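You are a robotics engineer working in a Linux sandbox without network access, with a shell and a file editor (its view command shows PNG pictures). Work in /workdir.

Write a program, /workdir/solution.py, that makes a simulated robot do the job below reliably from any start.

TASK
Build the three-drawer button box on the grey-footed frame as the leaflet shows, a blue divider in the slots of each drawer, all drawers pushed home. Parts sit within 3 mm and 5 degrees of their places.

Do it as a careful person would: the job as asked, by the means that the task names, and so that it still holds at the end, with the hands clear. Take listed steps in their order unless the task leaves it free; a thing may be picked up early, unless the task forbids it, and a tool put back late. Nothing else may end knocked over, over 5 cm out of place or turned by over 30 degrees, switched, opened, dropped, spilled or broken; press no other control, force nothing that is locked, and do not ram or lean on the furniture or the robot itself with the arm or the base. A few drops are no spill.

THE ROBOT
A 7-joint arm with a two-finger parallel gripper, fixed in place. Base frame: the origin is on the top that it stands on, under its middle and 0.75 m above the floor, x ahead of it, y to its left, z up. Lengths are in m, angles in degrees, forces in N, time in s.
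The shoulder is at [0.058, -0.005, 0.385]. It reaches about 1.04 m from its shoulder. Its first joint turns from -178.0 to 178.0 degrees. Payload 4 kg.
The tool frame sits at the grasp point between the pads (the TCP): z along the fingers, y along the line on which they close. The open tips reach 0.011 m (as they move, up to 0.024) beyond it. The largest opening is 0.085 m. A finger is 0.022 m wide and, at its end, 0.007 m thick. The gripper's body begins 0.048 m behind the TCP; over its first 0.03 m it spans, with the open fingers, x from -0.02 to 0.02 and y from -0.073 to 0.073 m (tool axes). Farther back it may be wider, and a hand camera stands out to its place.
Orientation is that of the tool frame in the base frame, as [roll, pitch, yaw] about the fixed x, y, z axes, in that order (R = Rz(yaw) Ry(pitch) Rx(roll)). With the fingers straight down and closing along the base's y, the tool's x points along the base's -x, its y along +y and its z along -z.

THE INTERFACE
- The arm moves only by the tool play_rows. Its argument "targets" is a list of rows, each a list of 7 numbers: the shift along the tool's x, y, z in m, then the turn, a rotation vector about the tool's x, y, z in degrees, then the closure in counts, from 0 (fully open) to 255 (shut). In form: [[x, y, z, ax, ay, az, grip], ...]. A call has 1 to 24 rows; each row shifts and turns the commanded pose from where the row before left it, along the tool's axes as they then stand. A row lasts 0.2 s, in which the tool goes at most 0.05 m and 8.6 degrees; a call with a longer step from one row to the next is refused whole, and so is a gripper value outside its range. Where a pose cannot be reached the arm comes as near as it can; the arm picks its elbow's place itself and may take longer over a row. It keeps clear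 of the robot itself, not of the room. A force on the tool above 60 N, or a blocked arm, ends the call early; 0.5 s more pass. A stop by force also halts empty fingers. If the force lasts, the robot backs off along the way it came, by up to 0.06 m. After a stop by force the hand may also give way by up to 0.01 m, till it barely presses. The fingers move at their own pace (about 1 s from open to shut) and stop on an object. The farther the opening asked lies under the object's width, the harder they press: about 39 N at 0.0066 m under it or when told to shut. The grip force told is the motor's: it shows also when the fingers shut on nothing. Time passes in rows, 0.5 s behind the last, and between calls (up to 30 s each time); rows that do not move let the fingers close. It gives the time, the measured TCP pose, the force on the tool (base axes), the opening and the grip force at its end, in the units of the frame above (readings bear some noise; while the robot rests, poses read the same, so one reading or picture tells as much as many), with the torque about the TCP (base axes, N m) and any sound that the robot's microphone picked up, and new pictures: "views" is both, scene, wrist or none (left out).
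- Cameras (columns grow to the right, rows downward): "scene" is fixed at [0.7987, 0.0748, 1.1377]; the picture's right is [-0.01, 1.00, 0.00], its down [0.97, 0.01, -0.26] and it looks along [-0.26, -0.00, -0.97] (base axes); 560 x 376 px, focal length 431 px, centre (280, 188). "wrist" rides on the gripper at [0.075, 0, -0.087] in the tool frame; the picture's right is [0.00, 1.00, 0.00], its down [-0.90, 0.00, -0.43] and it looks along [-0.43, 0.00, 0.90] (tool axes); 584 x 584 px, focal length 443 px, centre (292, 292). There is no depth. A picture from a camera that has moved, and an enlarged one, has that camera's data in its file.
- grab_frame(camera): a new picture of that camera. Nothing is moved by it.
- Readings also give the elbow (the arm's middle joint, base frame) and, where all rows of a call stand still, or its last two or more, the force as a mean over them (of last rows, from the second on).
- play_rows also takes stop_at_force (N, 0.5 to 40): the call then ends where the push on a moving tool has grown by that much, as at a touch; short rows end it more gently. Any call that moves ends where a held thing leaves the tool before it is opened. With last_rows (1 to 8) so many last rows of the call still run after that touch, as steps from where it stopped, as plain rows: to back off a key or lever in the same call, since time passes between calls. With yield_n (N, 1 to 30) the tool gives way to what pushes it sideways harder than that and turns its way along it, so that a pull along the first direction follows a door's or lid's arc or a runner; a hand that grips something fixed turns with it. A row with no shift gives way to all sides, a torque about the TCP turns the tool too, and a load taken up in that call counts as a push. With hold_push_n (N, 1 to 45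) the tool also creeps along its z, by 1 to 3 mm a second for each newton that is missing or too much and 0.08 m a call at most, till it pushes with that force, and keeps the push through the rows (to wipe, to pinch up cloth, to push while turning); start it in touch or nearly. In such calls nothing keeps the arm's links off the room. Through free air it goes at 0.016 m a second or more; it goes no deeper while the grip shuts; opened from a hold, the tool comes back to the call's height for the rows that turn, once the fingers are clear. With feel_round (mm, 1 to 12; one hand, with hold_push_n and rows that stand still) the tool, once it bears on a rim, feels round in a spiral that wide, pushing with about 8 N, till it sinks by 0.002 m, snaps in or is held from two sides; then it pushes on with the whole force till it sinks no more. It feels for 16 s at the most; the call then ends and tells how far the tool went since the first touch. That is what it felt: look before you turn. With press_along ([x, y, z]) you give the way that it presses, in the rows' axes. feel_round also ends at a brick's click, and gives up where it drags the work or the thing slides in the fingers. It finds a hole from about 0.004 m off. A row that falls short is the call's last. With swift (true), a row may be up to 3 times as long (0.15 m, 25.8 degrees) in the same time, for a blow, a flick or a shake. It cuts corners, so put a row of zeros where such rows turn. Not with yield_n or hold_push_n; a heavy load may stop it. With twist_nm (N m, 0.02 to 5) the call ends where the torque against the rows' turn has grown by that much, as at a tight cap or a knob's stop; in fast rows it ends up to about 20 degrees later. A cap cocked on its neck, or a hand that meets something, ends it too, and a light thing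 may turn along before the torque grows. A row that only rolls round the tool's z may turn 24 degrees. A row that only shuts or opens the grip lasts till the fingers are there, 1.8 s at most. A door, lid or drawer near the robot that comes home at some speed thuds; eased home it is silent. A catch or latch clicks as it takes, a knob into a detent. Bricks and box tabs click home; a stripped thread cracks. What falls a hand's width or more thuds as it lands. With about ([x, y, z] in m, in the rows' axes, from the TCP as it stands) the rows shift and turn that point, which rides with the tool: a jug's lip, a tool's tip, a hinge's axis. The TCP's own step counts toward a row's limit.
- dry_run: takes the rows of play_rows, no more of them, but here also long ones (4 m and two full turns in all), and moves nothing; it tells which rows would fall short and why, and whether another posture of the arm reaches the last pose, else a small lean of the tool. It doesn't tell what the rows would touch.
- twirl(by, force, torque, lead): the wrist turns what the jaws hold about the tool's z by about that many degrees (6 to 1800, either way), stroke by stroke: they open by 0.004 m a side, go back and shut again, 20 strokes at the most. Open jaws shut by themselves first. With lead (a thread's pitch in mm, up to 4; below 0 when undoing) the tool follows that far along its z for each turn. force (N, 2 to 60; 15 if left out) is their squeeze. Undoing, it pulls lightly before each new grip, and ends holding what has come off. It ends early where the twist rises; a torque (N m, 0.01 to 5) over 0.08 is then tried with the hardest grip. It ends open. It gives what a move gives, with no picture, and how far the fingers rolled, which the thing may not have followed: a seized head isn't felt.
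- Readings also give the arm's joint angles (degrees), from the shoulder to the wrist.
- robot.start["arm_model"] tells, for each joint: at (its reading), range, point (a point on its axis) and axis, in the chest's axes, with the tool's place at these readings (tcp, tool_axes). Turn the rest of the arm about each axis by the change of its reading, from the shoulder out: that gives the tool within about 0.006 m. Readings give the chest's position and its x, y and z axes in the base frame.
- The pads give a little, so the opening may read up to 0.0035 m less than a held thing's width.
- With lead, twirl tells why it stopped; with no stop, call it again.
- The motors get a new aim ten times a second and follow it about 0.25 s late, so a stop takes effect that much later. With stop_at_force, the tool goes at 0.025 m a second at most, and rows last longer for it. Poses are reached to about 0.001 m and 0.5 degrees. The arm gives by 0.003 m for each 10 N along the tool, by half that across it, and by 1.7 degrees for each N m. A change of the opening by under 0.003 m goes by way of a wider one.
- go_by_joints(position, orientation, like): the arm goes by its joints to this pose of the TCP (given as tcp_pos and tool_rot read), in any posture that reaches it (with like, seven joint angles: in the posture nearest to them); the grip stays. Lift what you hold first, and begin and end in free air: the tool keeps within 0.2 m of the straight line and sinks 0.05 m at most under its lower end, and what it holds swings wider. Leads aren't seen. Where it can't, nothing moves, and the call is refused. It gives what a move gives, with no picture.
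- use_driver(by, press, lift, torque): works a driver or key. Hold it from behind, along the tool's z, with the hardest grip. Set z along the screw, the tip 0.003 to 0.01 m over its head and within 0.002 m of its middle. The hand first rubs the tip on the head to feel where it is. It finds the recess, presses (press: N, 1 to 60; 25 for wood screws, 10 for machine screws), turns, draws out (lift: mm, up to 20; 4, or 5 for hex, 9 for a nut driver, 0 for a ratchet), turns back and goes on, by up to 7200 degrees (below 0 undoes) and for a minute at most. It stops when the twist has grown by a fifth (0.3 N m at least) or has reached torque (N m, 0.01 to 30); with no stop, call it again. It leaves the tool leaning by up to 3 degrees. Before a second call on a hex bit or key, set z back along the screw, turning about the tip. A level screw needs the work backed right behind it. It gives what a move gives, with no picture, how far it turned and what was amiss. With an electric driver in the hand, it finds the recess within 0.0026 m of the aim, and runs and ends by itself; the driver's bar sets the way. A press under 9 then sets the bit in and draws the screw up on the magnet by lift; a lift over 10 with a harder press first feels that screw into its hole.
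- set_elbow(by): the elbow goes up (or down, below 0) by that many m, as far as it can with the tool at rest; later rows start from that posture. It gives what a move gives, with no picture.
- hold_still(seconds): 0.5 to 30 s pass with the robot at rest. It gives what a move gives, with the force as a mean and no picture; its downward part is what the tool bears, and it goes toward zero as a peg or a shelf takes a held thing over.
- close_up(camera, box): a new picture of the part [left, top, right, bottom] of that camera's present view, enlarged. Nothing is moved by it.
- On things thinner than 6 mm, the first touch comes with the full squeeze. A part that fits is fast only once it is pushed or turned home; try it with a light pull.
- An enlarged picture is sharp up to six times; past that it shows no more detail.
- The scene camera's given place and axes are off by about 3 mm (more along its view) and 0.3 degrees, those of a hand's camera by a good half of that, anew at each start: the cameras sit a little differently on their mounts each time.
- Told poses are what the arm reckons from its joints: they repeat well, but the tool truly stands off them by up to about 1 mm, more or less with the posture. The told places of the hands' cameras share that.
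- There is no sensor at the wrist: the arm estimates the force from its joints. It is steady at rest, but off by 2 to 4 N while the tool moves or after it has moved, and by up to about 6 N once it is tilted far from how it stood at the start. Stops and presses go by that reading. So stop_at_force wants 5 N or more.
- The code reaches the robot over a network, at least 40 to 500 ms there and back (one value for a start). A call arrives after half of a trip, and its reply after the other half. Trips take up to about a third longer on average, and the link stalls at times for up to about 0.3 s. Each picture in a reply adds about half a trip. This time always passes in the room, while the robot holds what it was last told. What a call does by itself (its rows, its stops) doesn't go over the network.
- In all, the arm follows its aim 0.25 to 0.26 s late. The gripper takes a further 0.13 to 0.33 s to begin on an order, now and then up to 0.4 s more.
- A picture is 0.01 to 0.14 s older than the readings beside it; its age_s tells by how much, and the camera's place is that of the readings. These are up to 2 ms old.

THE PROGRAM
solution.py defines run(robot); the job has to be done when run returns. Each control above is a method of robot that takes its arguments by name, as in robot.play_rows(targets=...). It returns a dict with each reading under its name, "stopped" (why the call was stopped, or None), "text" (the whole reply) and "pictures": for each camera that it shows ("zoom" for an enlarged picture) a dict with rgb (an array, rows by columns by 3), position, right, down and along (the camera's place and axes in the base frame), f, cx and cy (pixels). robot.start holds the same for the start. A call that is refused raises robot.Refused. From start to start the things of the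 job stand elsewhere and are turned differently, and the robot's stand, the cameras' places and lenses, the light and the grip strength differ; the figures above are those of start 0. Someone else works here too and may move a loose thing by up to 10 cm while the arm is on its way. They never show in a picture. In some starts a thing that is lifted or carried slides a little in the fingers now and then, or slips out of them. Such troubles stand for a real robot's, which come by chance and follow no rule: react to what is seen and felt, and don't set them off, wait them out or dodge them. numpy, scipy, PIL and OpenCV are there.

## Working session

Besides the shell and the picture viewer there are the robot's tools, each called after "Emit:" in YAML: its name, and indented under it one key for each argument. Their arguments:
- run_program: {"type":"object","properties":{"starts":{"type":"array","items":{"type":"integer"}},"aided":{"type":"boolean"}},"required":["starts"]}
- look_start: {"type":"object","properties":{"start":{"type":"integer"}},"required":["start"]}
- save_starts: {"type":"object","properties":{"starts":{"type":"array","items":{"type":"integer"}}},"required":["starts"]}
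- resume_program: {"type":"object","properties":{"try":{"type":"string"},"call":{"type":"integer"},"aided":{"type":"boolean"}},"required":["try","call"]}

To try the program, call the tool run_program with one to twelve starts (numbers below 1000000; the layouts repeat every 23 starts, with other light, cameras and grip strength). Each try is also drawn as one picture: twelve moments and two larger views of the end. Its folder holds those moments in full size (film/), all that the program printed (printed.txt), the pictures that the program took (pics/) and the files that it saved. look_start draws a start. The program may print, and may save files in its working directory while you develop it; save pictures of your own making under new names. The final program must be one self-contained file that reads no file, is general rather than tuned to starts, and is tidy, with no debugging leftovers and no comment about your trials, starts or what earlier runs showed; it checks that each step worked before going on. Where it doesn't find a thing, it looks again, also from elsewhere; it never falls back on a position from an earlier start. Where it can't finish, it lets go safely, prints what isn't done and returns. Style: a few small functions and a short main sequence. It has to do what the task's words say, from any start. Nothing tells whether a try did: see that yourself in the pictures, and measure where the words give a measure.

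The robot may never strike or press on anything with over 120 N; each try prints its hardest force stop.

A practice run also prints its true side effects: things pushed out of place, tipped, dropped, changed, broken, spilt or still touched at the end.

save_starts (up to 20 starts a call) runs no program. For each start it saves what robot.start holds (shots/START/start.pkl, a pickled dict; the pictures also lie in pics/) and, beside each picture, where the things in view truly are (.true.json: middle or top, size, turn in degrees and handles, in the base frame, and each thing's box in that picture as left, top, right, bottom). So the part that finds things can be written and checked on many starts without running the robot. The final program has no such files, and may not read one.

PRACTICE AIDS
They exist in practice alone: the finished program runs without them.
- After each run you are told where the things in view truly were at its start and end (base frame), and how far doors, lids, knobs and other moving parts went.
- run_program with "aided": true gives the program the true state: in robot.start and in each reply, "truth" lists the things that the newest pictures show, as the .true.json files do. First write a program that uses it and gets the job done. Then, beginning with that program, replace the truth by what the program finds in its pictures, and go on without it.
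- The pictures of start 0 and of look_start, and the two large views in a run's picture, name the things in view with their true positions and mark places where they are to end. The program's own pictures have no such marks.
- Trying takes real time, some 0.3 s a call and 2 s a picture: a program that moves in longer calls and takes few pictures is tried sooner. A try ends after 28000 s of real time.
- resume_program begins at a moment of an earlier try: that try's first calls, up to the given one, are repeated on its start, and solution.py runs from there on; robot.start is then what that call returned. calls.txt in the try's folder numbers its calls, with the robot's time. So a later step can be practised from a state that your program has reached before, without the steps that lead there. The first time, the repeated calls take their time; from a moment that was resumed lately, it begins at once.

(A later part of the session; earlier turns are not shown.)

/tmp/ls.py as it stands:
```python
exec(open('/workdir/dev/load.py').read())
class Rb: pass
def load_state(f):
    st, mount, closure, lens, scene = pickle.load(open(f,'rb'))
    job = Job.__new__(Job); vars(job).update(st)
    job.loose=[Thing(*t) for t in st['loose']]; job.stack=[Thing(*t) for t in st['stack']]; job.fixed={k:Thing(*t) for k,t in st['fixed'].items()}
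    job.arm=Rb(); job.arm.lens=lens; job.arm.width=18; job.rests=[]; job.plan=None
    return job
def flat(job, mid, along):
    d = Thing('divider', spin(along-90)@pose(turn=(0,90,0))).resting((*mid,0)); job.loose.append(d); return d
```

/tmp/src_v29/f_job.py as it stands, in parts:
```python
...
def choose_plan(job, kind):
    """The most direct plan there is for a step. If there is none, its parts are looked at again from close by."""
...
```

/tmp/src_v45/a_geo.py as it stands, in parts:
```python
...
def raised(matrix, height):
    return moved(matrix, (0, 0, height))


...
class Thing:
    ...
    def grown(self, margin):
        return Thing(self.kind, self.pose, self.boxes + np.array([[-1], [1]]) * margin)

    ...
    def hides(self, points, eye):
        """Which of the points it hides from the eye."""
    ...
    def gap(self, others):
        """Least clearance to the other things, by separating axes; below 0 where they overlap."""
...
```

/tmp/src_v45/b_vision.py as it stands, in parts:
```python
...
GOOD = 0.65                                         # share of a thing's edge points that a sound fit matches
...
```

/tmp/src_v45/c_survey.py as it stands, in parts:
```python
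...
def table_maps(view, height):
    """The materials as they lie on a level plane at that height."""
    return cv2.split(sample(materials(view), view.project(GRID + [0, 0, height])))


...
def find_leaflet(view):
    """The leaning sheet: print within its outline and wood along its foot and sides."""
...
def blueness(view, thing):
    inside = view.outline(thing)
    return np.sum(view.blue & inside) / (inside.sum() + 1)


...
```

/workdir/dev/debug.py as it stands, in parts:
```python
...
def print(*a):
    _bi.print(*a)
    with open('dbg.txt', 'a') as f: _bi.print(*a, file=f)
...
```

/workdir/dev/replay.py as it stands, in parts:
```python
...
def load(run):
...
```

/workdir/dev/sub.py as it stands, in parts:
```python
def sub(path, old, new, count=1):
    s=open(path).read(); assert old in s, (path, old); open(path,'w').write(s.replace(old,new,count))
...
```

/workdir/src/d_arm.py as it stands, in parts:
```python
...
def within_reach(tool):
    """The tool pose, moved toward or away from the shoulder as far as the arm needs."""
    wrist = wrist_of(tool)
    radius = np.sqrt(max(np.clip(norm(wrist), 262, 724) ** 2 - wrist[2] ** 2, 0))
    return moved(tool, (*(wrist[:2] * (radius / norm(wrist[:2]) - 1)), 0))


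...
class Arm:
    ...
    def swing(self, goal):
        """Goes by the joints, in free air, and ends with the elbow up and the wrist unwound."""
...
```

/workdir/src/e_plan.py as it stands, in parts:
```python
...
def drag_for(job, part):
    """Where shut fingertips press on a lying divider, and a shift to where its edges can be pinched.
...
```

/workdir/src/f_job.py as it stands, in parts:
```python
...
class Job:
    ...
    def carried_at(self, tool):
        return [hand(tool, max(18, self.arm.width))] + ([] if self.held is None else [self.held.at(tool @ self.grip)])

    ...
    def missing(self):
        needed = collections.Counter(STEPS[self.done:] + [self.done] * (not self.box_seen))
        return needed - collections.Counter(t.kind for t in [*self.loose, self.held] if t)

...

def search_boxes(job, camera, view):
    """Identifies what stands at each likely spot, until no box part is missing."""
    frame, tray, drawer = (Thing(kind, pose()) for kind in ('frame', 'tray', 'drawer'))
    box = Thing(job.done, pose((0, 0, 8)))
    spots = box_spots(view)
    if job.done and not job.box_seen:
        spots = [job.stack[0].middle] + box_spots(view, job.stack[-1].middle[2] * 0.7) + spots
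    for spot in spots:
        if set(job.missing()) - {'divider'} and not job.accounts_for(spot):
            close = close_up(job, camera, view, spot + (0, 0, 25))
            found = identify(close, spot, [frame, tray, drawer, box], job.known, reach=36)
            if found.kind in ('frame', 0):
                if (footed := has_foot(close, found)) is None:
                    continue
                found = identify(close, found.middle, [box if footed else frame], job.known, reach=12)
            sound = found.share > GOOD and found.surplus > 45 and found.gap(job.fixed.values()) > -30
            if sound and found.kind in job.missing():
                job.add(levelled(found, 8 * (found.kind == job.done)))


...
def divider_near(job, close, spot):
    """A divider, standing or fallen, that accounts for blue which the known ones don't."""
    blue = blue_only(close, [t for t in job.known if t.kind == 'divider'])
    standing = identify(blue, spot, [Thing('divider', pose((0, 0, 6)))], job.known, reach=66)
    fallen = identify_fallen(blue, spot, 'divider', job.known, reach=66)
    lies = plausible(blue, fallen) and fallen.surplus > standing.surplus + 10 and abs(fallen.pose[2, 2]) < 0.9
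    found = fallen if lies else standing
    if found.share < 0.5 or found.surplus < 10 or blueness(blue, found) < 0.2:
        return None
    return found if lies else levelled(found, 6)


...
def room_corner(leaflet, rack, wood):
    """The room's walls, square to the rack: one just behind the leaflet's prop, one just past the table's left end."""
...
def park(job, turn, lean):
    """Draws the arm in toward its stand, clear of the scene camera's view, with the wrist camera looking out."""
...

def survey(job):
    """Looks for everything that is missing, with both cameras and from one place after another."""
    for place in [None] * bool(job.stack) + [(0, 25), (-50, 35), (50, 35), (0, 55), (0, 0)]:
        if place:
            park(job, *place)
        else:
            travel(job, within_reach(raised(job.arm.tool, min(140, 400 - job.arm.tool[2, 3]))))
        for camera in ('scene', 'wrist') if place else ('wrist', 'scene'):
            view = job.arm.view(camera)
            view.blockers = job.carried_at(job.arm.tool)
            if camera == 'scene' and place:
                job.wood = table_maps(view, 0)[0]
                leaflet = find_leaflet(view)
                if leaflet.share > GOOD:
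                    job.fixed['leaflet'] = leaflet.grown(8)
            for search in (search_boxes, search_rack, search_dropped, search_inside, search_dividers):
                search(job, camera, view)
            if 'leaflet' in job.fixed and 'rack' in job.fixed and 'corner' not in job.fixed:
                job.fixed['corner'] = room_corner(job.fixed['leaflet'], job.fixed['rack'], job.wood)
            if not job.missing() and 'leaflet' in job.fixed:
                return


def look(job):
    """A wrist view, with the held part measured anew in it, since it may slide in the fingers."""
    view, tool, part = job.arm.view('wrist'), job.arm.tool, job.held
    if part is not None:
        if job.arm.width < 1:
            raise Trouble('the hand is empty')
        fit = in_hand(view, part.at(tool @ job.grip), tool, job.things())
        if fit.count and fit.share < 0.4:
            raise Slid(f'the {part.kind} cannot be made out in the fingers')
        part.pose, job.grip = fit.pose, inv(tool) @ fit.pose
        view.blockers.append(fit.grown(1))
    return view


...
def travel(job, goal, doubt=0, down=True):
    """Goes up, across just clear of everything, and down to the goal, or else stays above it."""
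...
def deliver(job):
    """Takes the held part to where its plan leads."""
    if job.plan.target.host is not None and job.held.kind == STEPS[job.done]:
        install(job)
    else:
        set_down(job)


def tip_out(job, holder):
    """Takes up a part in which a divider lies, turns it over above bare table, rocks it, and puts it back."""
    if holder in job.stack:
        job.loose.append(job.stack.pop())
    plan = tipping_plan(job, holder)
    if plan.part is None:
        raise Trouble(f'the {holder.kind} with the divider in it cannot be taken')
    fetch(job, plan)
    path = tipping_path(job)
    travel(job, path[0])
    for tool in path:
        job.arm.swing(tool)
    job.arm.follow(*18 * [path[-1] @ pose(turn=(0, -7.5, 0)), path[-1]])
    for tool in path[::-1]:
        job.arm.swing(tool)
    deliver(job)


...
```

```bash
cd /workdir; for s in 4 9 16; do echo == $s; awk '/ON PURPOSE/{f=1} f' runs/050_start$s/dbg.txt | grep -v "identify\|free \|attempt" | cut -c1-210 | head -42; done; grep -h REFUSED runs/04[4-7]*/dbg.txt
```

```text
== 4
[ 103.9 c51] LET GO ON PURPOSE divider [463.  186.7 137.2]
Step 2: let go on purpose
[ 103.9 c51] recover put_back False w 0.0
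[ 106.1 c53] survey {'divider': 1}
[ 110.0 c57]    v18 search_inside divider share 0.19 n 184 d [-5.7 -4.9  0.2] [0.01, -0.05, -2.24] [485.9 264.4   2.3] yaw 47.39 tilt 0.14,0.13
No divider can be taken as things lie
[ 110.0 c57] tip_out drawer [492.7 266.1  20.7]
[ 110.0 c57] fetch drawer [485.9 272.   -0.8] yaw 49.63 tilt 0.10,0.11 at [53.5 -9.9 44.7] down [-0.5  0.5 -0.7] roll 0 w 3 dip 0 cost 10.3 joints [ 21.8  27.3  -1.5  96.   -2.2  58.7 -49. ] DETOUR to [485.9 27
[ 116.4 c60]    v19 sight drawer share 0.80 n 425 d [-0.4  0.2  0.5] [0.26, 0.2, 0.18] [485.5 271.8  -0.4] yaw 49.81 tilt -0.10,0.37
[ 116.4 c60]    v19 fallen drawer share 0.79 surplus 134 blue 0.13 mid [492.5 265.9  21.1] low -1.0 up [-0.0, 0.01, 1.0]
[ 116.4 c60]    fetch error drawer 1.1 [-0.4  0.2  0.5] [0.3 0.2 0.2]
[ 121.6 c62]    ease 41 left [-0.7 -0.4 -0.4] [ 0.1 -0.1  0.1] F [0.3, -2.0, 1.3]
[ 123.8 c64]    v20 fetch drawer share 0.78 n 149 d [0.  0.1 0. ] [0.14, -0.0, -0.1] [485.9 272.3  -0.4] yaw 49.82 tilt 0.03,0.38
[ 123.8 c64]    v20 fetch drawer share 0.84 n 142 d [-0.4 -0.   0.1] [-0.01, 0.22, 0.02] [485.8 272.4  -0.2] yaw 49.81 tilt 0.01,0.15
[ 145.4 c75] REFUSED go_by_joints it found no way there; nothing moved
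[ 147.2 c76]    TEXT ['heard: thud, thud, thud']
[ 171.2 c85] set_down w 2.9
[ 179.4 c88]    STOP stopped in row 13: the force on the tool changed by as much  [0.9, -2.7, 2.2] [0.5297, 0.3071, 0.0489] [11.5, 79.1, -8.2, 50.5, -28.0, 79.9, -43.4]
[ 179.4 c88]    ease 45 left [-1.1 -1.2 -5.8] [-0.3 -0.6 -0.3] F [0.9, -2.7, 2.2]
[ 179.4 c88] let_go [485.9 272.   -0.8] yaw 49.63 tilt 0.10,0.11 joints [ 11.5  79.1  -8.2  50.5 -28.   79.9 -43.4] ideal [ 15.   79.1   0.   49.4   0.   80.7 -55.7]
[ 180.6 c89] survey {'divider': 1}
[ 184.5 c93]    v22 fallen divider share 0.98 surplus 132 blue 0.72 mid [-482.3  575.7    6.1] low -12.4 up [-0.85, -0.14, 0.51]
[ 184.5 c93] fetch divider [633.1 349.3   6. ] yaw -135.16 tilt 0.00,0.00 at [ 0.  0. 41.] down [-0. -0. -1.] roll 0 w 3 dip 0 cost 2.4 joints [ 11.1  65.6  -8.9  53.8 -28.3  88.  -49.4]
[ 191.6 c96]    v23 sight divider share 0.99 n 170 d [-0.2  1.2 -0.5] [-0.01, 0.01, 0.2] [634.1 348.6   5.5] yaw -134.96 tilt -0.01,-0.01
[ 191.6 c96]    fetch error divider 1.4 [-0.2  1.2 -0.5] [-0.   0.   0.2]
[ 196.2 c98]    ease 42 left [-0.4  0.1  0.7] [-0.3 -0.   0.1] F [0.2, 0.2, 1.5]
[ 198.9 c100] insert divider pull 0 misses 0 w 2.9 joints [ 34.8  70.   10.2  49.2 -11.1  61.2 -70.8]
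[ 204.7 c103]    v24 in_hand divider share 0.94 n 153 d [-0. -0.  0.] [-0.13, 0.0, -0.03]  [166.5 559.5 200. ]
[ 204.7 c103]    v24 sight base share 0.85 n 337 d [ 0.2 -0.2  0.3] [0.01, -0.08, -0.07] [390.7 120.1   7.6] yaw -108.58 tilt -0.09,-0.12
[ 204.7 c103]    v24 refresh drawer share 0.92 n 256 d [-0.4  0.2 -0. ] [-0.02, -0.01, 0.02] [390.1 120.7  11.6] yaw -108.56 tilt -0.08,-0.14
[ 208.6 c106]    v25 in_hand divider share 0.95 n 154 d [-0.  0.  0.] [0.05, 0.0, 0.0]  [166.5 559.5 200. ]
[ 208.6 c106]    v25 refresh drawer share 0.96 n 212 d [0.  0.3 0. ] [-0.02, -0.0, 0.05] [390.4 120.6  11.7] yaw -108.51 tilt -0.08,-0.16
[ 218.7 c111]    ease 47 left [ 0.1 -0.5 -1.3] [ 0.3 -0.2  0.1] F [0.0, 1.5, 4.6]
[ 219.5 c112]    v26 in_hand divider share 0.89 n 116 d [-0.  0.  0.] [0.01, 0.0, 0.03]  [200.5 559.5   nan]
[ 219.5 c112]    insert error divider 0.9 [-0.3  0.6  0.4] [ 0.2 -0.3  0.1]
[ 219.5 c112] let_go [391.  120.7  15. ] yaw -108.40 tilt 0.17,-0.01 joints [ 20.7  46.3   1.2 124.8  -5.1   9.1 -33.2] ideal [ 20.7  46.5   0.  124.1   0.    9.5 -39.1]
[ 225.3 c116]    v27 sight divider share 1.00 n 120 d [ 0.2 -0.1 -0.7] [-0.01, -0.04, -0.01] [390.8 120.5  14.3] yaw -108.41 tilt 0.21,-0.02
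[ 225.3 c116]    v27 refresh drawer share 0.80 n 205 d [ 0.4  0.1 -0.2] [-0.03, 0.02, -0.25] [390.4 120.3  11.5] yaw -108.76 tilt -0.10,-0.19
[ 225.3 c116]    v27 refresh base share 0.88 n 219 d [-0.   0.5 -0. ] [-0.01, 0.03, 0.08] [391.2 120.    7.6] yaw -108.50 tilt -0.12,-0.13
[ 225.3 c116]    confirm error divider 1.0 [-0.5  0.3 -0.1] [ 0.  -0.   0.4]
[ 225.3 c116]    drawn_out -0.1 -0.1
[ 225.3 c116] recover put_back True w 18.0
== 9
[ 103.8 c54] LET GO ON PURPOSE divider [265.4 417.3 139.3]
Step 2: let go on purpose
[ 103.8 c54] recover put_back False w 0.0
[ 106.1 c56] survey {'divider': 1}
[ 110.2 c60]    v18 search_inside divider share 0.33 n 192 d [-2.6  0.2  0.6] [-0.04, -0.04, -3.44] [257.3 496.5   3.6] yaw 107.85 tilt 0.04,0.43
No divider can be taken as things lie
[ 110.2 c60] tip_out drawer [265.  502.3  21.4]
[ 110.2 c60] fetch drawer [256.5 499.    0. ] yaw 111.28 tilt 0.03,0.47 at [-17.   56.5  46.3] down [ 0.2 -0.5 -0.9] roll 0 w 3 dip 0 cost 12.9 joints [ 69.8  29.7  12.1  91.7  -9.7  62.  -42. ] DETOUR to [256.
[ 119.3 c64]    v19 sight drawer share 0.81 n 423 d [-1.4 -1.3  0.3] [-0.51, 0.56, 0.19] [258.2 498.1   0.3] yaw 111.48 tilt -0.53,-0.03
[ 119.3 c64]    v19 fallen drawer share 0.81 surplus 140 blue 0.16 mid [266.4 501.6  21.8] low -0.4 up [-0.01, -0.0, 1.0]
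[ 119.3 c64]    fetch error drawer 2.4 [-1.4 -1.3  0.3] [-0.5  0.6  0.2]
[ 124.0 c66]    STOP stopped in row 7: the force on the tool changed by as much a [0.7, -0.8, 0.8] [0.2123, 0.4633, 0.0685] [79.9, 67.0, -2.7, 66.1, 18.0, 74.8, 20.8]
[ 124.0 c66]    ease 41 left [ -0.7  -1.3 -21.8] [ 0.2  0.1 -0.1] F [0.7, -0.8, 0.8]
Step 2: the fingers met something on the way to the drawer
[ 124.0 c66] recover put_back False w 18.0
[ 125.4 c67] survey {'divider': 1}
[ 129.5 c71]    v21 search_inside divider share 0.00 n 0 d [0. 0. 0.] [0.0, 0.0, -0.0] [258.1 498.1   3.3] yaw 111.48 tilt -0.53,-0.03
No divider can be taken as things lie
[ 129.5 c71] tip_out drawer [266.4 501.6  21.8]
[ 129.5 c71] fetch drawer [258.2 498.1   0.3] yaw 111.48 tilt -0.53,-0.03 at [-53.5  -7.   46.3] down [-0.5 -0.2 -0.9] roll 0 w 3 dip 0 cost 13.6 joints [79.3 52.9 -4.  63.8 17.7 90.8 24.8] DETOUR to [258.2 498
[ 138.4 c75]    v22 sight drawer share 0.75 n 391 d [1.5 0.9 0.5] [0.55, -0.44, -0.09] [256.8 499.2   0.8] yaw 111.39 tilt -0.09,0.52
[ 138.4 c75]    v22 fallen drawer share 0.77 surplus 93 blue 0.16 mid [265.4 502.5  22.2] low 0.0 up [0.0, 0.01, 1.0]
[ 138.4 c75]    fetch error drawer 2.3 [1.5 0.9 0.5] [ 0.6 -0.4 -0.1]
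[ 143.6 c77]    ease 42 left [ 0.2 -0.5  0.9] [ 0.4  0.1 -0.1] F [-0.9, -0.6, -0.4]
[ 145.9 c79]    v23 fetch drawer share 0.66 n 219 d [-0.   0.1  0. ] [0.39, 0.0, 0.13] [256.8 499.6   1. ] yaw 111.19 tilt -0.08,0.52
[ 145.9 c79]    v23 fetch drawer share 0.67 n 218 d [0.5 0.1 0. ] [0.11, 0.03, -0.13] [257.2 499.8   0.9] yaw 111.25 tilt 0.08,0.49
[ 160.9 c86]    TEXT ['heard: thud, thud']
[ 165.8 c89] REFUSED go_by_joints it found no way there; nothing moved
[ 192.2 c99] set_down w 2.7
[ 199.6 c101]    ease 70 left [ 0.  -0.2 -0.6] [-0.1 -0.2 -0.1] F [-0.5, -0.8, 2.4]
[ 199.6 c101] let_go [258.2 498.1   0.3] yaw 111.48 tilt -0.53,-0.03 joints [ 53.2  70.5  -2.6  61.8 -13.1  74.1 -26.7] ideal [ 54.6  71.1   0.   60.2   0.   74.9 -33. ]
[ 200.8 c102] survey {'divider': 1}
[ 205.2 c106]    v25 fallen divider share 0.59 surplus -8 blue 0.00 mid [ 10.1 380.2  25. ] low 6.0 up [-0.0, 0.0, 1.0]
[ 205.2 c107]    v26 fallen divider share 0.88 surplus 1 blue 0.00 mid [250.  366.2 -26.2] low -37.3 up [-0.88, 0.01, 0.48]
[ 209.6 c109]    v28 fallen divider share 0.45 surplus -36 blue 0.00 mid [231.1 762.3 -45.4] low -74.6 up [-0.15, 0.19, 0.97]
[ 209.6 c110]    v29 fallen divider share 0.64 surplus -11 blue 0.00 mid [328.7 318.6   7.6] low -27.3 up [-0.61, -0.38, 0.7]
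[ 209.6 c110] park (0, 25)
[ 219.0 c113]    v30 find_leaflet leaflet share 0.97 n 270 d [-2.3  4.   0.6] [0.06, 0.71, -0.97] [115.6 630.2  -1.5] yaw 98.81 tilt -0.13,-28.59
[ 219.0 c114]    v31 fallen divider share 0.51 surplus -4 blue 0.05 mid [296.7 504.8 -15.8] low -50.2 up [-0.82, 0.53, 0.23]
[ 219.0 c115]    v32 fallen divider share 0.92 surplus -6 blue 0.00 mid [-76.2 202.3  -9.5] low -33.4 up [-0.22, 0.09, 0.97]
[ 219.0 c116]    v33 fallen divider share 0.56 surplus -29 blue 0.00 mid [230.4 763.2 -49.5] low -73.8 up [-0.16, 0.1, 0.98]
[ 225.5 c118]    v35 fallen divider share 0.45 surplus -2 blue 0.27 mid [299.3 477.3 -14.9] low -49.1 up [-0.81, -0.57, 0.09]
== 16
[ 115.1 c51] LET GO ON PURPOSE divider [344.9 194.9 139.7]
Step 2: let go on purpose
[ 115.1 c51] recover put_back False w 0.0
[ 118.0 c53] survey {'divider': 1}
[ 122.6 c57]    v18 search_inside divider share 0.23 n 135 d [ 5.9 -5.7 -0.1] [-0.01, 0.02, 4.83] [342.2 188.8   0.9] yaw -176.07 tilt -0.05,0.10
No divider can be taken as things lie
[ 122.6 c57] tip_out drawer [348.1 192.1  19.5]
[ 122.6 c57] fetch drawer [347.9 183.   -2. ] yaw 179.09 tilt -0.04,0.10 at [53.5 -9.9 44.7] down [-0.  -0.7 -0.7] roll 0 w 3 dip 0 cost 11.6 joints [ 49.   23.7  21.1 104.6  -8.4  66.6   6.8] DETOUR to [347.9 
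[ 130.5 c60]    v19 sight drawer share 0.73 n 425 d [ 1.2 -0.5  1.7] [0.2, -0.0, 0.13] [346.7 183.5  -0.3] yaw 179.22 tilt -0.04,0.31
[ 130.5 c60]    v19 fallen drawer share 0.74 surplus 98 blue 0.16 mid [346.8 192.7  21.2] low -0.7 up [-0.0, 0.01, 1.0]
[ 130.5 c60]    fetch error drawer 2.3 [ 1.2 -0.5  1.7] [ 0.2 -0.   0.1]
[ 136.4 c62]    ease 41 left [0.2 0.2 0.3] [-0.  -0.2  0.4] F [1.5, 1.3, 0.7]
[ 139.0 c64]    v20 fetch drawer share 0.73 n 152 d [-0.  -0.3  0. ] [0.02, -0.0, -0.01] [346.3 183.5  -0.2] yaw 178.99 tilt 0.23,0.31
[ 139.0 c64]    v20 fetch drawer share 0.79 n 152 d [-0.1  0.   0.4] [0.02, -0.07, 0.01] [346.3 183.1  -0.4] yaw 178.97 tilt 0.24,0.37
[ 154.9 c70]    TEXT ['heard: thud']
[ 163.1 c74] REFUSED go_by_joints it found no way there; nothing moved
[ 191.7 c84] set_down w 2.9
[ 205.4 c87]    ease 143 left [ 0.8 -0.1 -2.9] [ 0.1  0.2 -0.2] F [1.1, 0.4, 4.4]
[ 205.4 c87] let_go [347.9 183.   -2. ] yaw 179.09 tilt -0.04,0.10 joints [54.5 65.6 -8.5 97.2 30.7 63.9  2.6] ideal [60.3 65.2  0.  96.4  0.  59.6 28.7]
[ 207.2 c88] survey {'divider': 1}
[ 211.8 c92]    v22 fallen divider share 0.81 surplus -10 blue 0.00 mid [ 75.2  54.1 -30.4] low -64.0 up [-0.76, 0.43, 0.49]
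[ 215.3 c94]    v24 fallen divider share 0.96 surplus 112 blue 0.95 mid [692.5 -97.9   7.2] low 5.7 up [-1.0, 0.0, 0.0]
[ 215.3 c94] fetch divider [202.2 203.9   6. ] yaw -0.44 tilt 0.00,0.00 at [ 0.   3.6 43. ] down [-0.  -0.3 -1. ] roll 0 w 3 dip 0 cost 3.7 joints [ 52.7  48.2 -11.3 100.3  27.   77.1   8.3]
[ 223.1 c97]    v25 sight divider share 0.99 n 172 d [ 2.7 -2.2 -0.3] [-0.16, -0.02, 0.56] [204.9 201.7   5.7] yaw 0.12 tilt 0.02,-0.16
[ 223.1 c97]    fetch error divider 3.9 [ 2.7 -2.2 -0.3] [-0.2 -0.   0.6]
[ 228.5 c99]    ease 42 left [ 0.2 -0.3  0.1] [-0.   0.   0.4] F [1.2, -0.4, 0.7]
[ 231.7 c101] insert divider pull 0 misses 0 w 2.9 joints [ 57.   46.   -8.5 129.9  35.5  22.6  -8.2]
[ 243.2 c106]    v26 in_hand divider share 0.84 n 163 d [-0.  0.  0.] [-0.24, -0.0, -0.19]  [141.5 497.5 222. ]
[ 243.2 c106]    v26 sight base share 0.89 n 260 d [ 0.2  0.8 -0. ] [0.32, 0.0, 0.0] [531.1 178.8   7.4] yaw 10.22 tilt -0.06,0.10
[ 243.2 c106]    v26 refresh drawer share 0.89 n 385 d [-0.5 -0.4  0. ] [0.08, 0.01, 0.01] [530.8 177.3  11.4] yaw 10.23 tilt -0.07,0.18
[ 248.2 c109]    v27 in_hand divider share 0.91 n 150 d [0.  0.1 0. ] [-0.12, -0.0, -0.08]  [141.5 497.5 221. ]
[ 248.2 c109]    v27 refresh drawer share 0.90 n 306 d [ 0.1 -0.1 -0.1] [0.03, 0.02, -0.0] [530.9 177.3  11.3] yaw 10.23 tilt -0.09,0.21
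[ 259.6 c114]    ease 48 left [-0.3 -0.3 -1.4] [-0.1  0.2  0.3] F [1.4, -3.3, 5.8]
[ 260.6 c115]    v28 in_hand divider share 0.96 n 95 d [0.  0.1 0. ] [-0.01, -0.0, -0.02]  [220.5 497.5 229. ]
[ 260.6 c115]    insert error divider 1.3 [-0.5 -1.1  0.3] [-0.2  0.2  0.2]
[ 260.6 c115] let_go [531.2 178.4  14.6] yaw -169.53 tilt -0.11,-0.46 joints [ 13.4  54.2   4.3  97.  -36.   33.7 -59.6] ideal [ 11.3  54.4   0.   96.3   0.   28.6 -91.2]
[ 270.8 c122]    v29 sight divider share 1.00 n 114 d [-0.6 -0.6 -0.9] [0.01, 0.01, -0.17] [531.7 179.1  13.7] yaw -169.70 tilt -0.12,-0.45
[ 270.8 c122]    v29 refresh base share 0.90 n 232 d [ 0.2  0.3 -0.1] [0.02, -0.14, -0.13] [531.2 179.1   7.3] yaw 10.09 tilt 0.08,0.12
[ 270.8 c122]    v29 refresh drawer share 0.86 n 349 d [0.4 0.6 0.1] [0.08, -0.02, -0.01] [531.2 177.9  11.3] yaw 10.22 tilt -0.07,0.29
[ 270.8 c122]    confirm error divider 0.5 [-0.4 -0.2 -0.1] [-0.   0.1  0. ]
[ 270.8 c122]    drawn_out 0.1 0.1
[ 270.8 c122] recover put_back True w 17.9
[   1.6 c2] REFUSED go_by_joints it found no way there; nothing moved
[   1.1 c2] REFUSED go_by_joints it found no way there; nothing moved
[ 319.4 c173] REFUSED go_by_joints it found no way there; nothing moved
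[ 171.6 c78] REFUSED go_by_joints it found no way there; nothing moved
```

View /workdir/runs/050_start4/film.png

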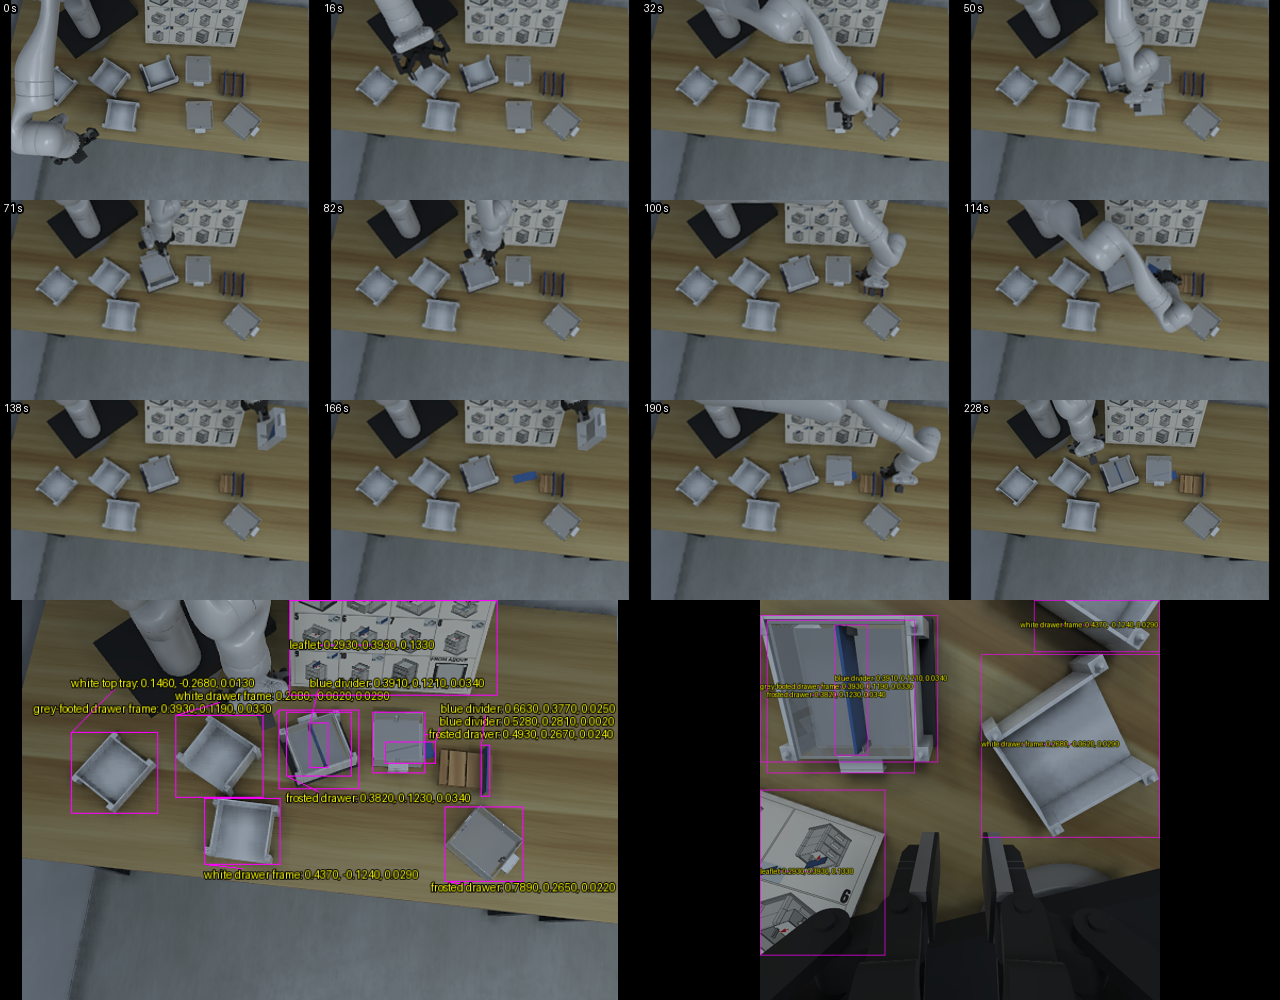

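```bash
cd /workdir; python3 dev/mont.py /tmp/m144.png 3 0.6 runs/050_start4/v021.jpg runs/050_start4/v022.jpg runs/050_start16/v024.jpg; cat src/c_survey.py
```

```text
# ---------------------------------------------------------------- finding things on the table

CELL = 8
GRID = np.stack(np.meshgrid(np.arange(-500, 1200, CELL), np.arange(-900, 1100, CELL), [0.0]), -1)[:, :, 0]
LEANING = pose((0, -76, 0), (-30, 0, 0))                    # the leaflet, about its middle
BOX_SLANTS = [(0, 0, 0)] + [apply(spin(yaw), (slant, 0, 0)) for slant in (11, 24) for yaw in range(0, 360, 45)]
DIVIDER_SLANTS = [(0, 30, 0), (0, 50, 0), (0, 70, 0), (0, 90, 0), (14, 90, 14), (-14, 90, -14)]


def materials(view):
    """Per pixel: how much it looks like wood, like something grey, like something blue, and like an edge."""
    yellow, (grey, level) = view.image[..., 1], view.levels
    blue, edges = np.clip(grey - yellow - 0.1, 0, 0.3), norm(view.edge_field(1), axis=2)
    maps = np.dstack([yellow >= level, yellow < level, blue, edges])
    return cv2.GaussianBlur(maps.astype(np.float32), (0, 0), 0.4 * CELL * view.scale(view.eye * [1, 1, 0]))


def table_maps(view, height):
    """The materials as they lie on a level plane at that height."""
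    return cv2.split(sample(materials(view), view.project(GRID + [0, 0, height])))


def around(cells, inner, outer):
    """Mean of a map over a ring about each cell."""
    steps = np.arange(-(outer // CELL), outer // CELL + 1) * CELL
    radius = np.hypot(steps, steps[:, None])
    kernel = ((radius >= inner) & (radius <= outer)).astype(np.float32)
    return abs(cv2.filter2D(cells, -1, kernel / kernel.sum(), borderType=cv2.BORDER_CONSTANT))


def peaks(score, least, count):
    top = (score >= cv2.dilate(score, np.ones((13, 13)))) & (score > least)
    return list(GRID[top][np.argsort(-score[top])[:count]])


def box_spots(view, height=25):
    wood, grey, _, edges = table_maps(view, height)
    return peaks(around(grey, 0, 56) ** 3 * around(wood, 80, 112) * around(edges, 40, 72) ** 0.5, 0.04, 12)


def rack_spots(view):
    wood, _, blue, edges = table_maps(view, 25)
    return peaks(around(edges * (blue + 0.02), 0, 48) * around(wood, 64, 96) ** 2, 0.006, 8)


def divider_spots(view):
    wood, _, blue, _ = table_maps(view, 25)
    return peaks(around(blue, 0, 56) * around(wood, 0, 96), 0.0005, 4)


def find_leaflet(view):
    """The leaning sheet: print within its outline and wood along its foot and sides."""
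    _, grey, _, edges = table_maps(view, 130)
    spots = peaks(around(grey * edges, 0, 136) * around(grey, 0, 136) ** 2, 0, 3)
    cells = np.vstack([GRID[::2, ::2][norm(GRID[::2, ::2] - spot, axis=2) < 200] for spot in spots])[:, None]
    wood, grey, _, edges = cv2.split(materials(view))
    printed = cv2.GaussianBlur(grey * edges, (0, 0), 20 * view.scale(spots[0]))
    inside = [(x, 0, z) for x in np.linspace(-195, 195, 9) for z in np.linspace(15, 290, 7)]
    outside = [(x, 0, -15) for x in range(-200, 201, 40)] + [(x, 0, z) for x in (-225, 225) for z in range(15, 200, 40)]
    best = []
    for yaw in range(0, 360, 5):
        rest = spin(yaw) @ LEANING
        ray = view.eye - cells[:, 0]
        facing = np.clip(-ray @ rest[:3, 1] / norm(ray, axis=1), 0, 1)
        score = facing * (sample(printed - 0.1 * grey - wood, view.project(cells + apply(rest, inside))).sum(1)
                          + sample(0.5 * wood - printed, view.project(cells + apply(rest, outside))).sum(1))
        best.append((score.max(), pose(cells[score.argmax(), 0]) @ rest))
    return locate(view, Thing('leaflet', max(best, key=lambda pair: pair[0])[1]), (24, 24, 0, 0, 0, 6))


def has_foot(view, frame):
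    """Whether there is grey foot, not wood, beside the walls of a frame; None where that can't be seen."""
    rim = np.array([(x, y, 0.2) for x in (-67, 67) for y in range(-36, 37, 8)])
    rim, _ = view.visible(Thing('frame', frame.pose, edges=(rim, rim)), [frame, *(t.grown(8) for t in view.blockers)])
    if len(rim) < 5:
        return None
    return np.median(sample(view.image, view.project(rim)[None])[0, :, 1]) < np.mean(view.levels)


def unknown_blue(view, known):
    return functools.reduce(lambda rest, thing: rest & ~view.outline(thing.grown(2)), known, view.blue)


def blue_only(view, known):
    """The view with all edges blurred away but those of blue things that aren't known yet."""
    keep = cv2.GaussianBlur(cv2.dilate(np.float32(unknown_blue(view, known)), np.ones((13, 13))), (0, 0), 3)
    smooth, result = cv2.GaussianBlur(view.image, (0, 0), 12), copy.copy(view)
    result.image, result.fields = smooth + keep[..., None] * (view.image - smooth), {}
    return result


def blueness(view, thing):
    inside = view.outline(thing)
    return np.sum(view.blue & inside) / (inside.sum() + 1)


def plausible(view, fit):
    return fit.corners[:, 2].min() > -25 and (fit.kind != 'divider' or blueness(view, fit) > 0.7)


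def foot_cut(view, divider):
    """How much is cut off the two corners at a divider's foot."""
    steps, cut = np.array(list(itertools.product(np.arange(-8, 3, 0.25), repeat=2))), 0
    for end in (1, -1):
        points = apply(divider.pose, (0, 54.3 * end, 0) + steps @ [(0, end, 0), (0, 0, -1)])
        blue = steps[sample(np.float32(view.blue), view.project(points)[None])[0] > 0.5]
        cut += blue.max(0, initial=-8).sum() - blue.sum(1).max(initial=-16)
    return cut


def settled(view, fit, others):
    """A fallen part's fit, or a level one on the table or the rack if that suits the view about as well.
    A lying divider's cut corners tell which edge is its foot."""
    up, ray = fit.pose[2, :3], fit.middle - view.eye
    level = fit.turned(Rotation.align_vectors([up], [np.eye(3)[abs(up).argmax()] * np.sign(max(up, key=abs))])[0]
                       .as_rotvec(degrees=True))
    drops = level.corners[:, 2].min() - np.array([0, 6, 18] if fit.kind == 'divider' else [0])
    levels = [locate(view, level.at(moved(level.pose, -ray * drop / ray[2])), (3, 3, 0, 0, 0, 2), others)
              for drop in drops]
    best = max(levels + [fit], key=lambda t: t.share + t.surplus / 400 - 0.08 * (t is fit))
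    flipped, tilt = best.turned((180, 0, 0)), best.pose[2, 2]
    if fit.kind == 'divider' and (tilt < 0 if abs(tilt) > 0.9 else foot_cut(view, flipped) > foot_cut(view, best) + 1):
        best.pose = flipped.pose
    return best


def identify_fallen(view, spot, kind, others, reach):
    """The best fit near a spot for a part that lies flat or at a slant."""
    part = Thing(kind, pose())
    slants, height = (DIVIDER_SLANTS, 9) if kind == 'divider' else (BOX_SLANTS, 0)
    rests = [part.turned(slant).resting((0, 0, spot[2] + height)) for slant in slants]
    fits = [locate_fallen(view, guess, others) for guess in guesses(view, spot, rests, others, reach, 8)]
    return settled(view, max(fits, key=lambda t: (plausible(view, t), t.surplus)), others)


# ---------------------------------------------------------------- measuring the part in the hand

def strip_marks(view, tool):
    """A held divider shows edge-on as a blue strip. Gives the rows of its ends and of its crease, NaN where unseen."""
    columns = np.arange(-24, 25) + int(view.centre[0])
    weight = np.clip(view.levels[0] - view.image[:, columns, 1] - 0.13, 0, 0.1)
    rows, line = np.arange(len(weight)), weight @ columns / (weight.sum(1) + 1e-9)
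    slope = np.gradient(sample(view.image, np.c_[line, rows][None])[0], axis=0)
    slope = norm(slope - cv2.blur(slope, (1, 15)), axis=1)
    front, back = view.project(apply(tool, [(11, 0, 20), (-11, 0, -12)]))[:, 1].astype(int)
    bare = rows[weight.sum(1) < 0.1]
    top, bottom = bare[bare < front].max(initial=-1), bare[bare > back].min(initial=len(rows))
    inner = rows[top + 9:front - 30]
    crease = inner[slope[inner].argmax()] if slope[inner].max(initial=0) > 0.02 else np.nan
    return np.array([top + 0.5 if 0 <= top < front - 1 else np.nan,
                     bottom - 0.5 if back + 1 < bottom < len(rows) else np.nan, crease])


def slid_divider(view, held, tool, others):
    """The least slide in the fingers that accounts for the divider's marks, unless two of them are where they were.
    The crease is faint and easily mistaken, so it counts only if it nearly agrees."""
    corners, marks = np.array(list(itertools.product((0,), (54.3, -54.3), (38, 3)))), strip_marks(view, tool)
    if any(thing.hides(apply(held.pose, corners[1::2]), view.eye).any() for thing in others):
        corners[1::2], marks[2] = corners[::2], np.nan

    def slid(slide):
        return shifted(held, tool, (slide[0], 0, slide[1], 0, slide[2], 0))

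    def misses(slide):
        rows = view.project(apply(slid(slide).pose, corners))[:, 1]
        top, bottom, crease = [rows.min(), rows.max(), rows[::2].min()] - marks
        return np.array([top, bottom, 3 * np.tanh(crease / 3)])

    if np.sum(abs(misses(np.zeros(3))) < 1.5) >= 2:
        return held
    fit = slid(least_squares(lambda slide: np.r_[np.nan_to_num(misses(slide)), slide / (3, 6, 3)], np.zeros(3)).x)
    if fit.error(held.pose) > 10:
        raise Slid('the divider has moved in the fingers')
    return fit


def slid_box(view, held, tool, others):
    """The small slide in the fingers that accounts for a box part's traced edges, if enough of them show."""
    others = [thing.grown(2) for thing in others]       # an edge vanishes where it touches its seat
    fit = polish(view, held, tool, SLIDING, others)
    if fit.count < 35:
        return held
    if fit.share < 0.65:
        starts = [shifted(held, tool, (0, 0, sunk, 0, turn, 0)) for sunk in (0, 3, 6) for turn in (-2, 0, 2)]
        fit = max((locate(view, start, (2, 0, 2, 0, 1, 0), others, SLIDING, tool) for start in starts),
                  key=lambda t: t.surplus - t.error(held.pose) / 3)
        if fit.share < 0.78 or fit.error(held.pose) > 7:
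            raise Slid(f'the {held.kind} has moved in the fingers')
    return fit


def traced(view, thing):
    """The thing with only the edges that the view shows clearly, each moved to just where it shows."""
    points, directions = view.visible(thing)
    pixels, normals, _ = view.sight(thing, pose())
    miss, contrast = view.nearest_edges(pixels, normals, 2.5)
    points, clear = apply(view.to_camera, points), (contrast > 0.025) & (abs(miss) < 2)
    points[:, :2] += miss[:, None] * normals * points[:, 2:] / view.focal
    edges = apply(inv(view.to_camera @ thing.pose), points[clear]), directions[clear] @ thing.pose[:3, :3]
    return Thing(thing.kind, thing.pose, thing.boxes, edges)


def in_hand(view, held, tool, others):
    """Where the held part is. A slide counts if it is too large for noise and suits the part's edges as well."""
    divider = held.kind == 'divider'
    firm = locate(view, held, (0, 3 * divider, 0, 0, 0, 0), others, FIRM, tool)
    slid = (slid_divider if divider else slid_box)(view, firm, tool, others)
    if slid.error(firm.pose) < (1.3 if divider else 0.6):
        return firm
    slid = polish(view, slid, tool, FIRM, others)
    return slid if slid.share > firm.share - 0.06 else firm
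```

View /tmp/m144.png

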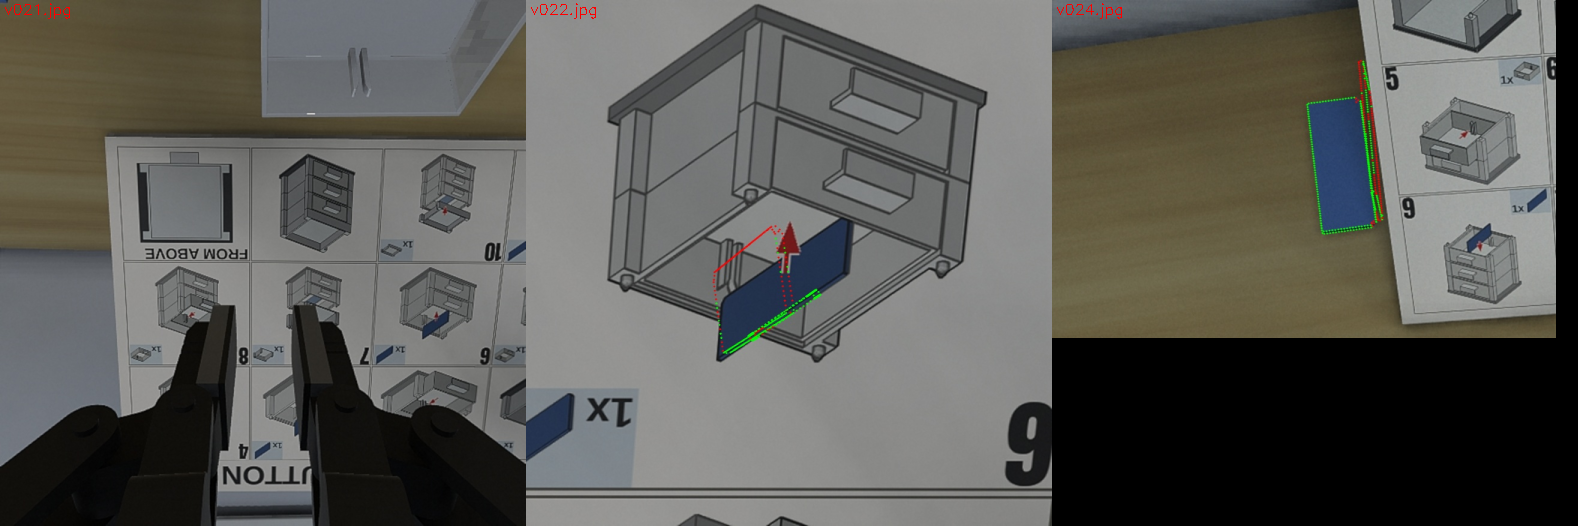

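```bash
cd /workdir; python3 - <<'E'
exec(open('/workdir/dev/sub.py').read())
sub(F, '''def search_boxes(job, camera, view):''', '''def illusory(job, view, thing):
    """Whether a find would lie deep in something fixed, or is a drawing on the leaflet."""
    drawn = 'leaflet' in job.fixed and job.fixed['leaflet'].hides([thing.middle], view.eye).any()
    return drawn or thing.gap(job.fixed.values()) < -30


def search_boxes(job, camera, view):''')
sub(F, "found.surplus > 45 and found.gap(job.fixed.values()) > -30", "found.surplus > 45 and not illusory(job, view, found)")
sub(F, "or blueness(blue, found) < 0.2:", "or blueness(blue, found) < 0.2 or illusory(job, close, found):")
s=open(F).read()
a=s.index("def survey(job):"); b=s.index("def look(job):")
s=s[:a]+'''def search(job, camera, parked=False):
    """Looks for what is missing in one picture. With the arm parked, the scene shows the table and the leaflet too."""
    view = job.arm.view(camera)
    view.blockers = job.carried_at(job.arm.tool)
    if camera == 'scene' and parked:
        job.wood = table_maps(view, 0)[0]
        leaflet = find_leaflet(view)
        if leaflet.share > GOOD:
            job.fixed['leaflet'] = leaflet.grown(8)
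    for finder in (search_boxes, search_rack, search_dropped, search_inside, search_dividers):
        finder(job, camera, view)
    if 'leaflet' in job.fixed and 'rack' in job.fixed and 'corner' not in job.fixed:
        job.fixed['corner'] = room_corner(job.fixed['leaflet'], job.fixed['rack'], job.wood)


def survey(job):
    """Looks for everything that is missing, with both cameras and from one place after another."""
    for place in [None] * bool(job.stack) + [(0, 25), (-50, 35), (50, 35), (0, 55), (0, 0)]:
        if place:
            park(job, *place)
        else:
            travel(job, within_reach(raised(job.arm.tool, min(140, 400 - job.arm.tool[2, 3]))))
        for camera in ('scene', 'wrist') if place else ('wrist', 'scene'):
            search(job, camera, parked=bool(place))
            if not job.missing() and 'leaflet' in job.fixed:
                return


'''+s[b:]
open(F,'w').write(s)
sub(F, '''        job.arm.swing(tool)
    deliver(job)
''', '''        job.arm.swing(tool)
    search(job, 'scene')        # so that the part isn't set down on the divider
    deliver(job)
''')
E
awk 'length>120' src/*.py; sed -n '/^def tip_out/,/^def make_way/p' src/f_job.py; cat > /tmp/t7.py <<'E'
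exec(open('/tmp/ls.py').read())
import re
for run,pt in (('050_start16',(692.5,-97.9)),):
    f=sorted(glob.glob(f'/workdir/runs/{run}/state*.pkl'), key=lambda f:int(re.findall(r'state(\d+)',f)[0]))[-1]
    job=load_state(f); scene=pickle.load(open(f,'rb'))[4]
    class V: eye=1000*np.array(scene['position'])
    d=flat(job,pt,92); print(d.middle, illusory(job,V,d), {k:round(d.gap([t])) for k,t in job.fixed.items()})
    job.loose=[t for t in job.loose if t.kind!='divider' or t is d]
    print(choose_plan(job,'divider').cost); print(drag_for(job,d))
E
python3 /tmp/t7.py
```

```text
def tip_out(job, holder):
    """Takes up a part in which a divider lies, turns it over above bare table, rocks it, and puts it back."""
    if holder in job.stack:
        job.loose.append(job.stack.pop())
    plan = tipping_plan(job, holder)
    if plan.part is None:
        raise Trouble(f'the {holder.kind} with the divider in it cannot be taken')
    fetch(job, plan)
    path = tipping_path(job)
    travel(job, path[0])
    for tool in path:
        job.arm.swing(tool)
    job.arm.follow(*18 * [path[-1] @ pose(turn=(0, -7.5, 0)), path[-1]])
    for tool in path[::-1]:
        job.arm.swing(tool)
    search(job, 'scene')        # so that the part isn't set down on the divider
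    deliver(job)


def make_way(job, kind):
[692.5 -97.9   1.5] False {'stand': 547, 'table': 6, 'leaflet': 60, 'rack': 409, 'corner': 16}
infTraceback (most recent call last):
  File "/tmp/t7.py", line 9, in <module>
    print(choose_plan(job,'divider').cost); print(drag_for(job,d))
                                                  ~~~~~~~~^^^^^^^
  File "/workdir/src/e_plan.py", line 299, in drag_for
    raise Trouble('the divider is out of reach')
Trouble: the divider is out of reach
```

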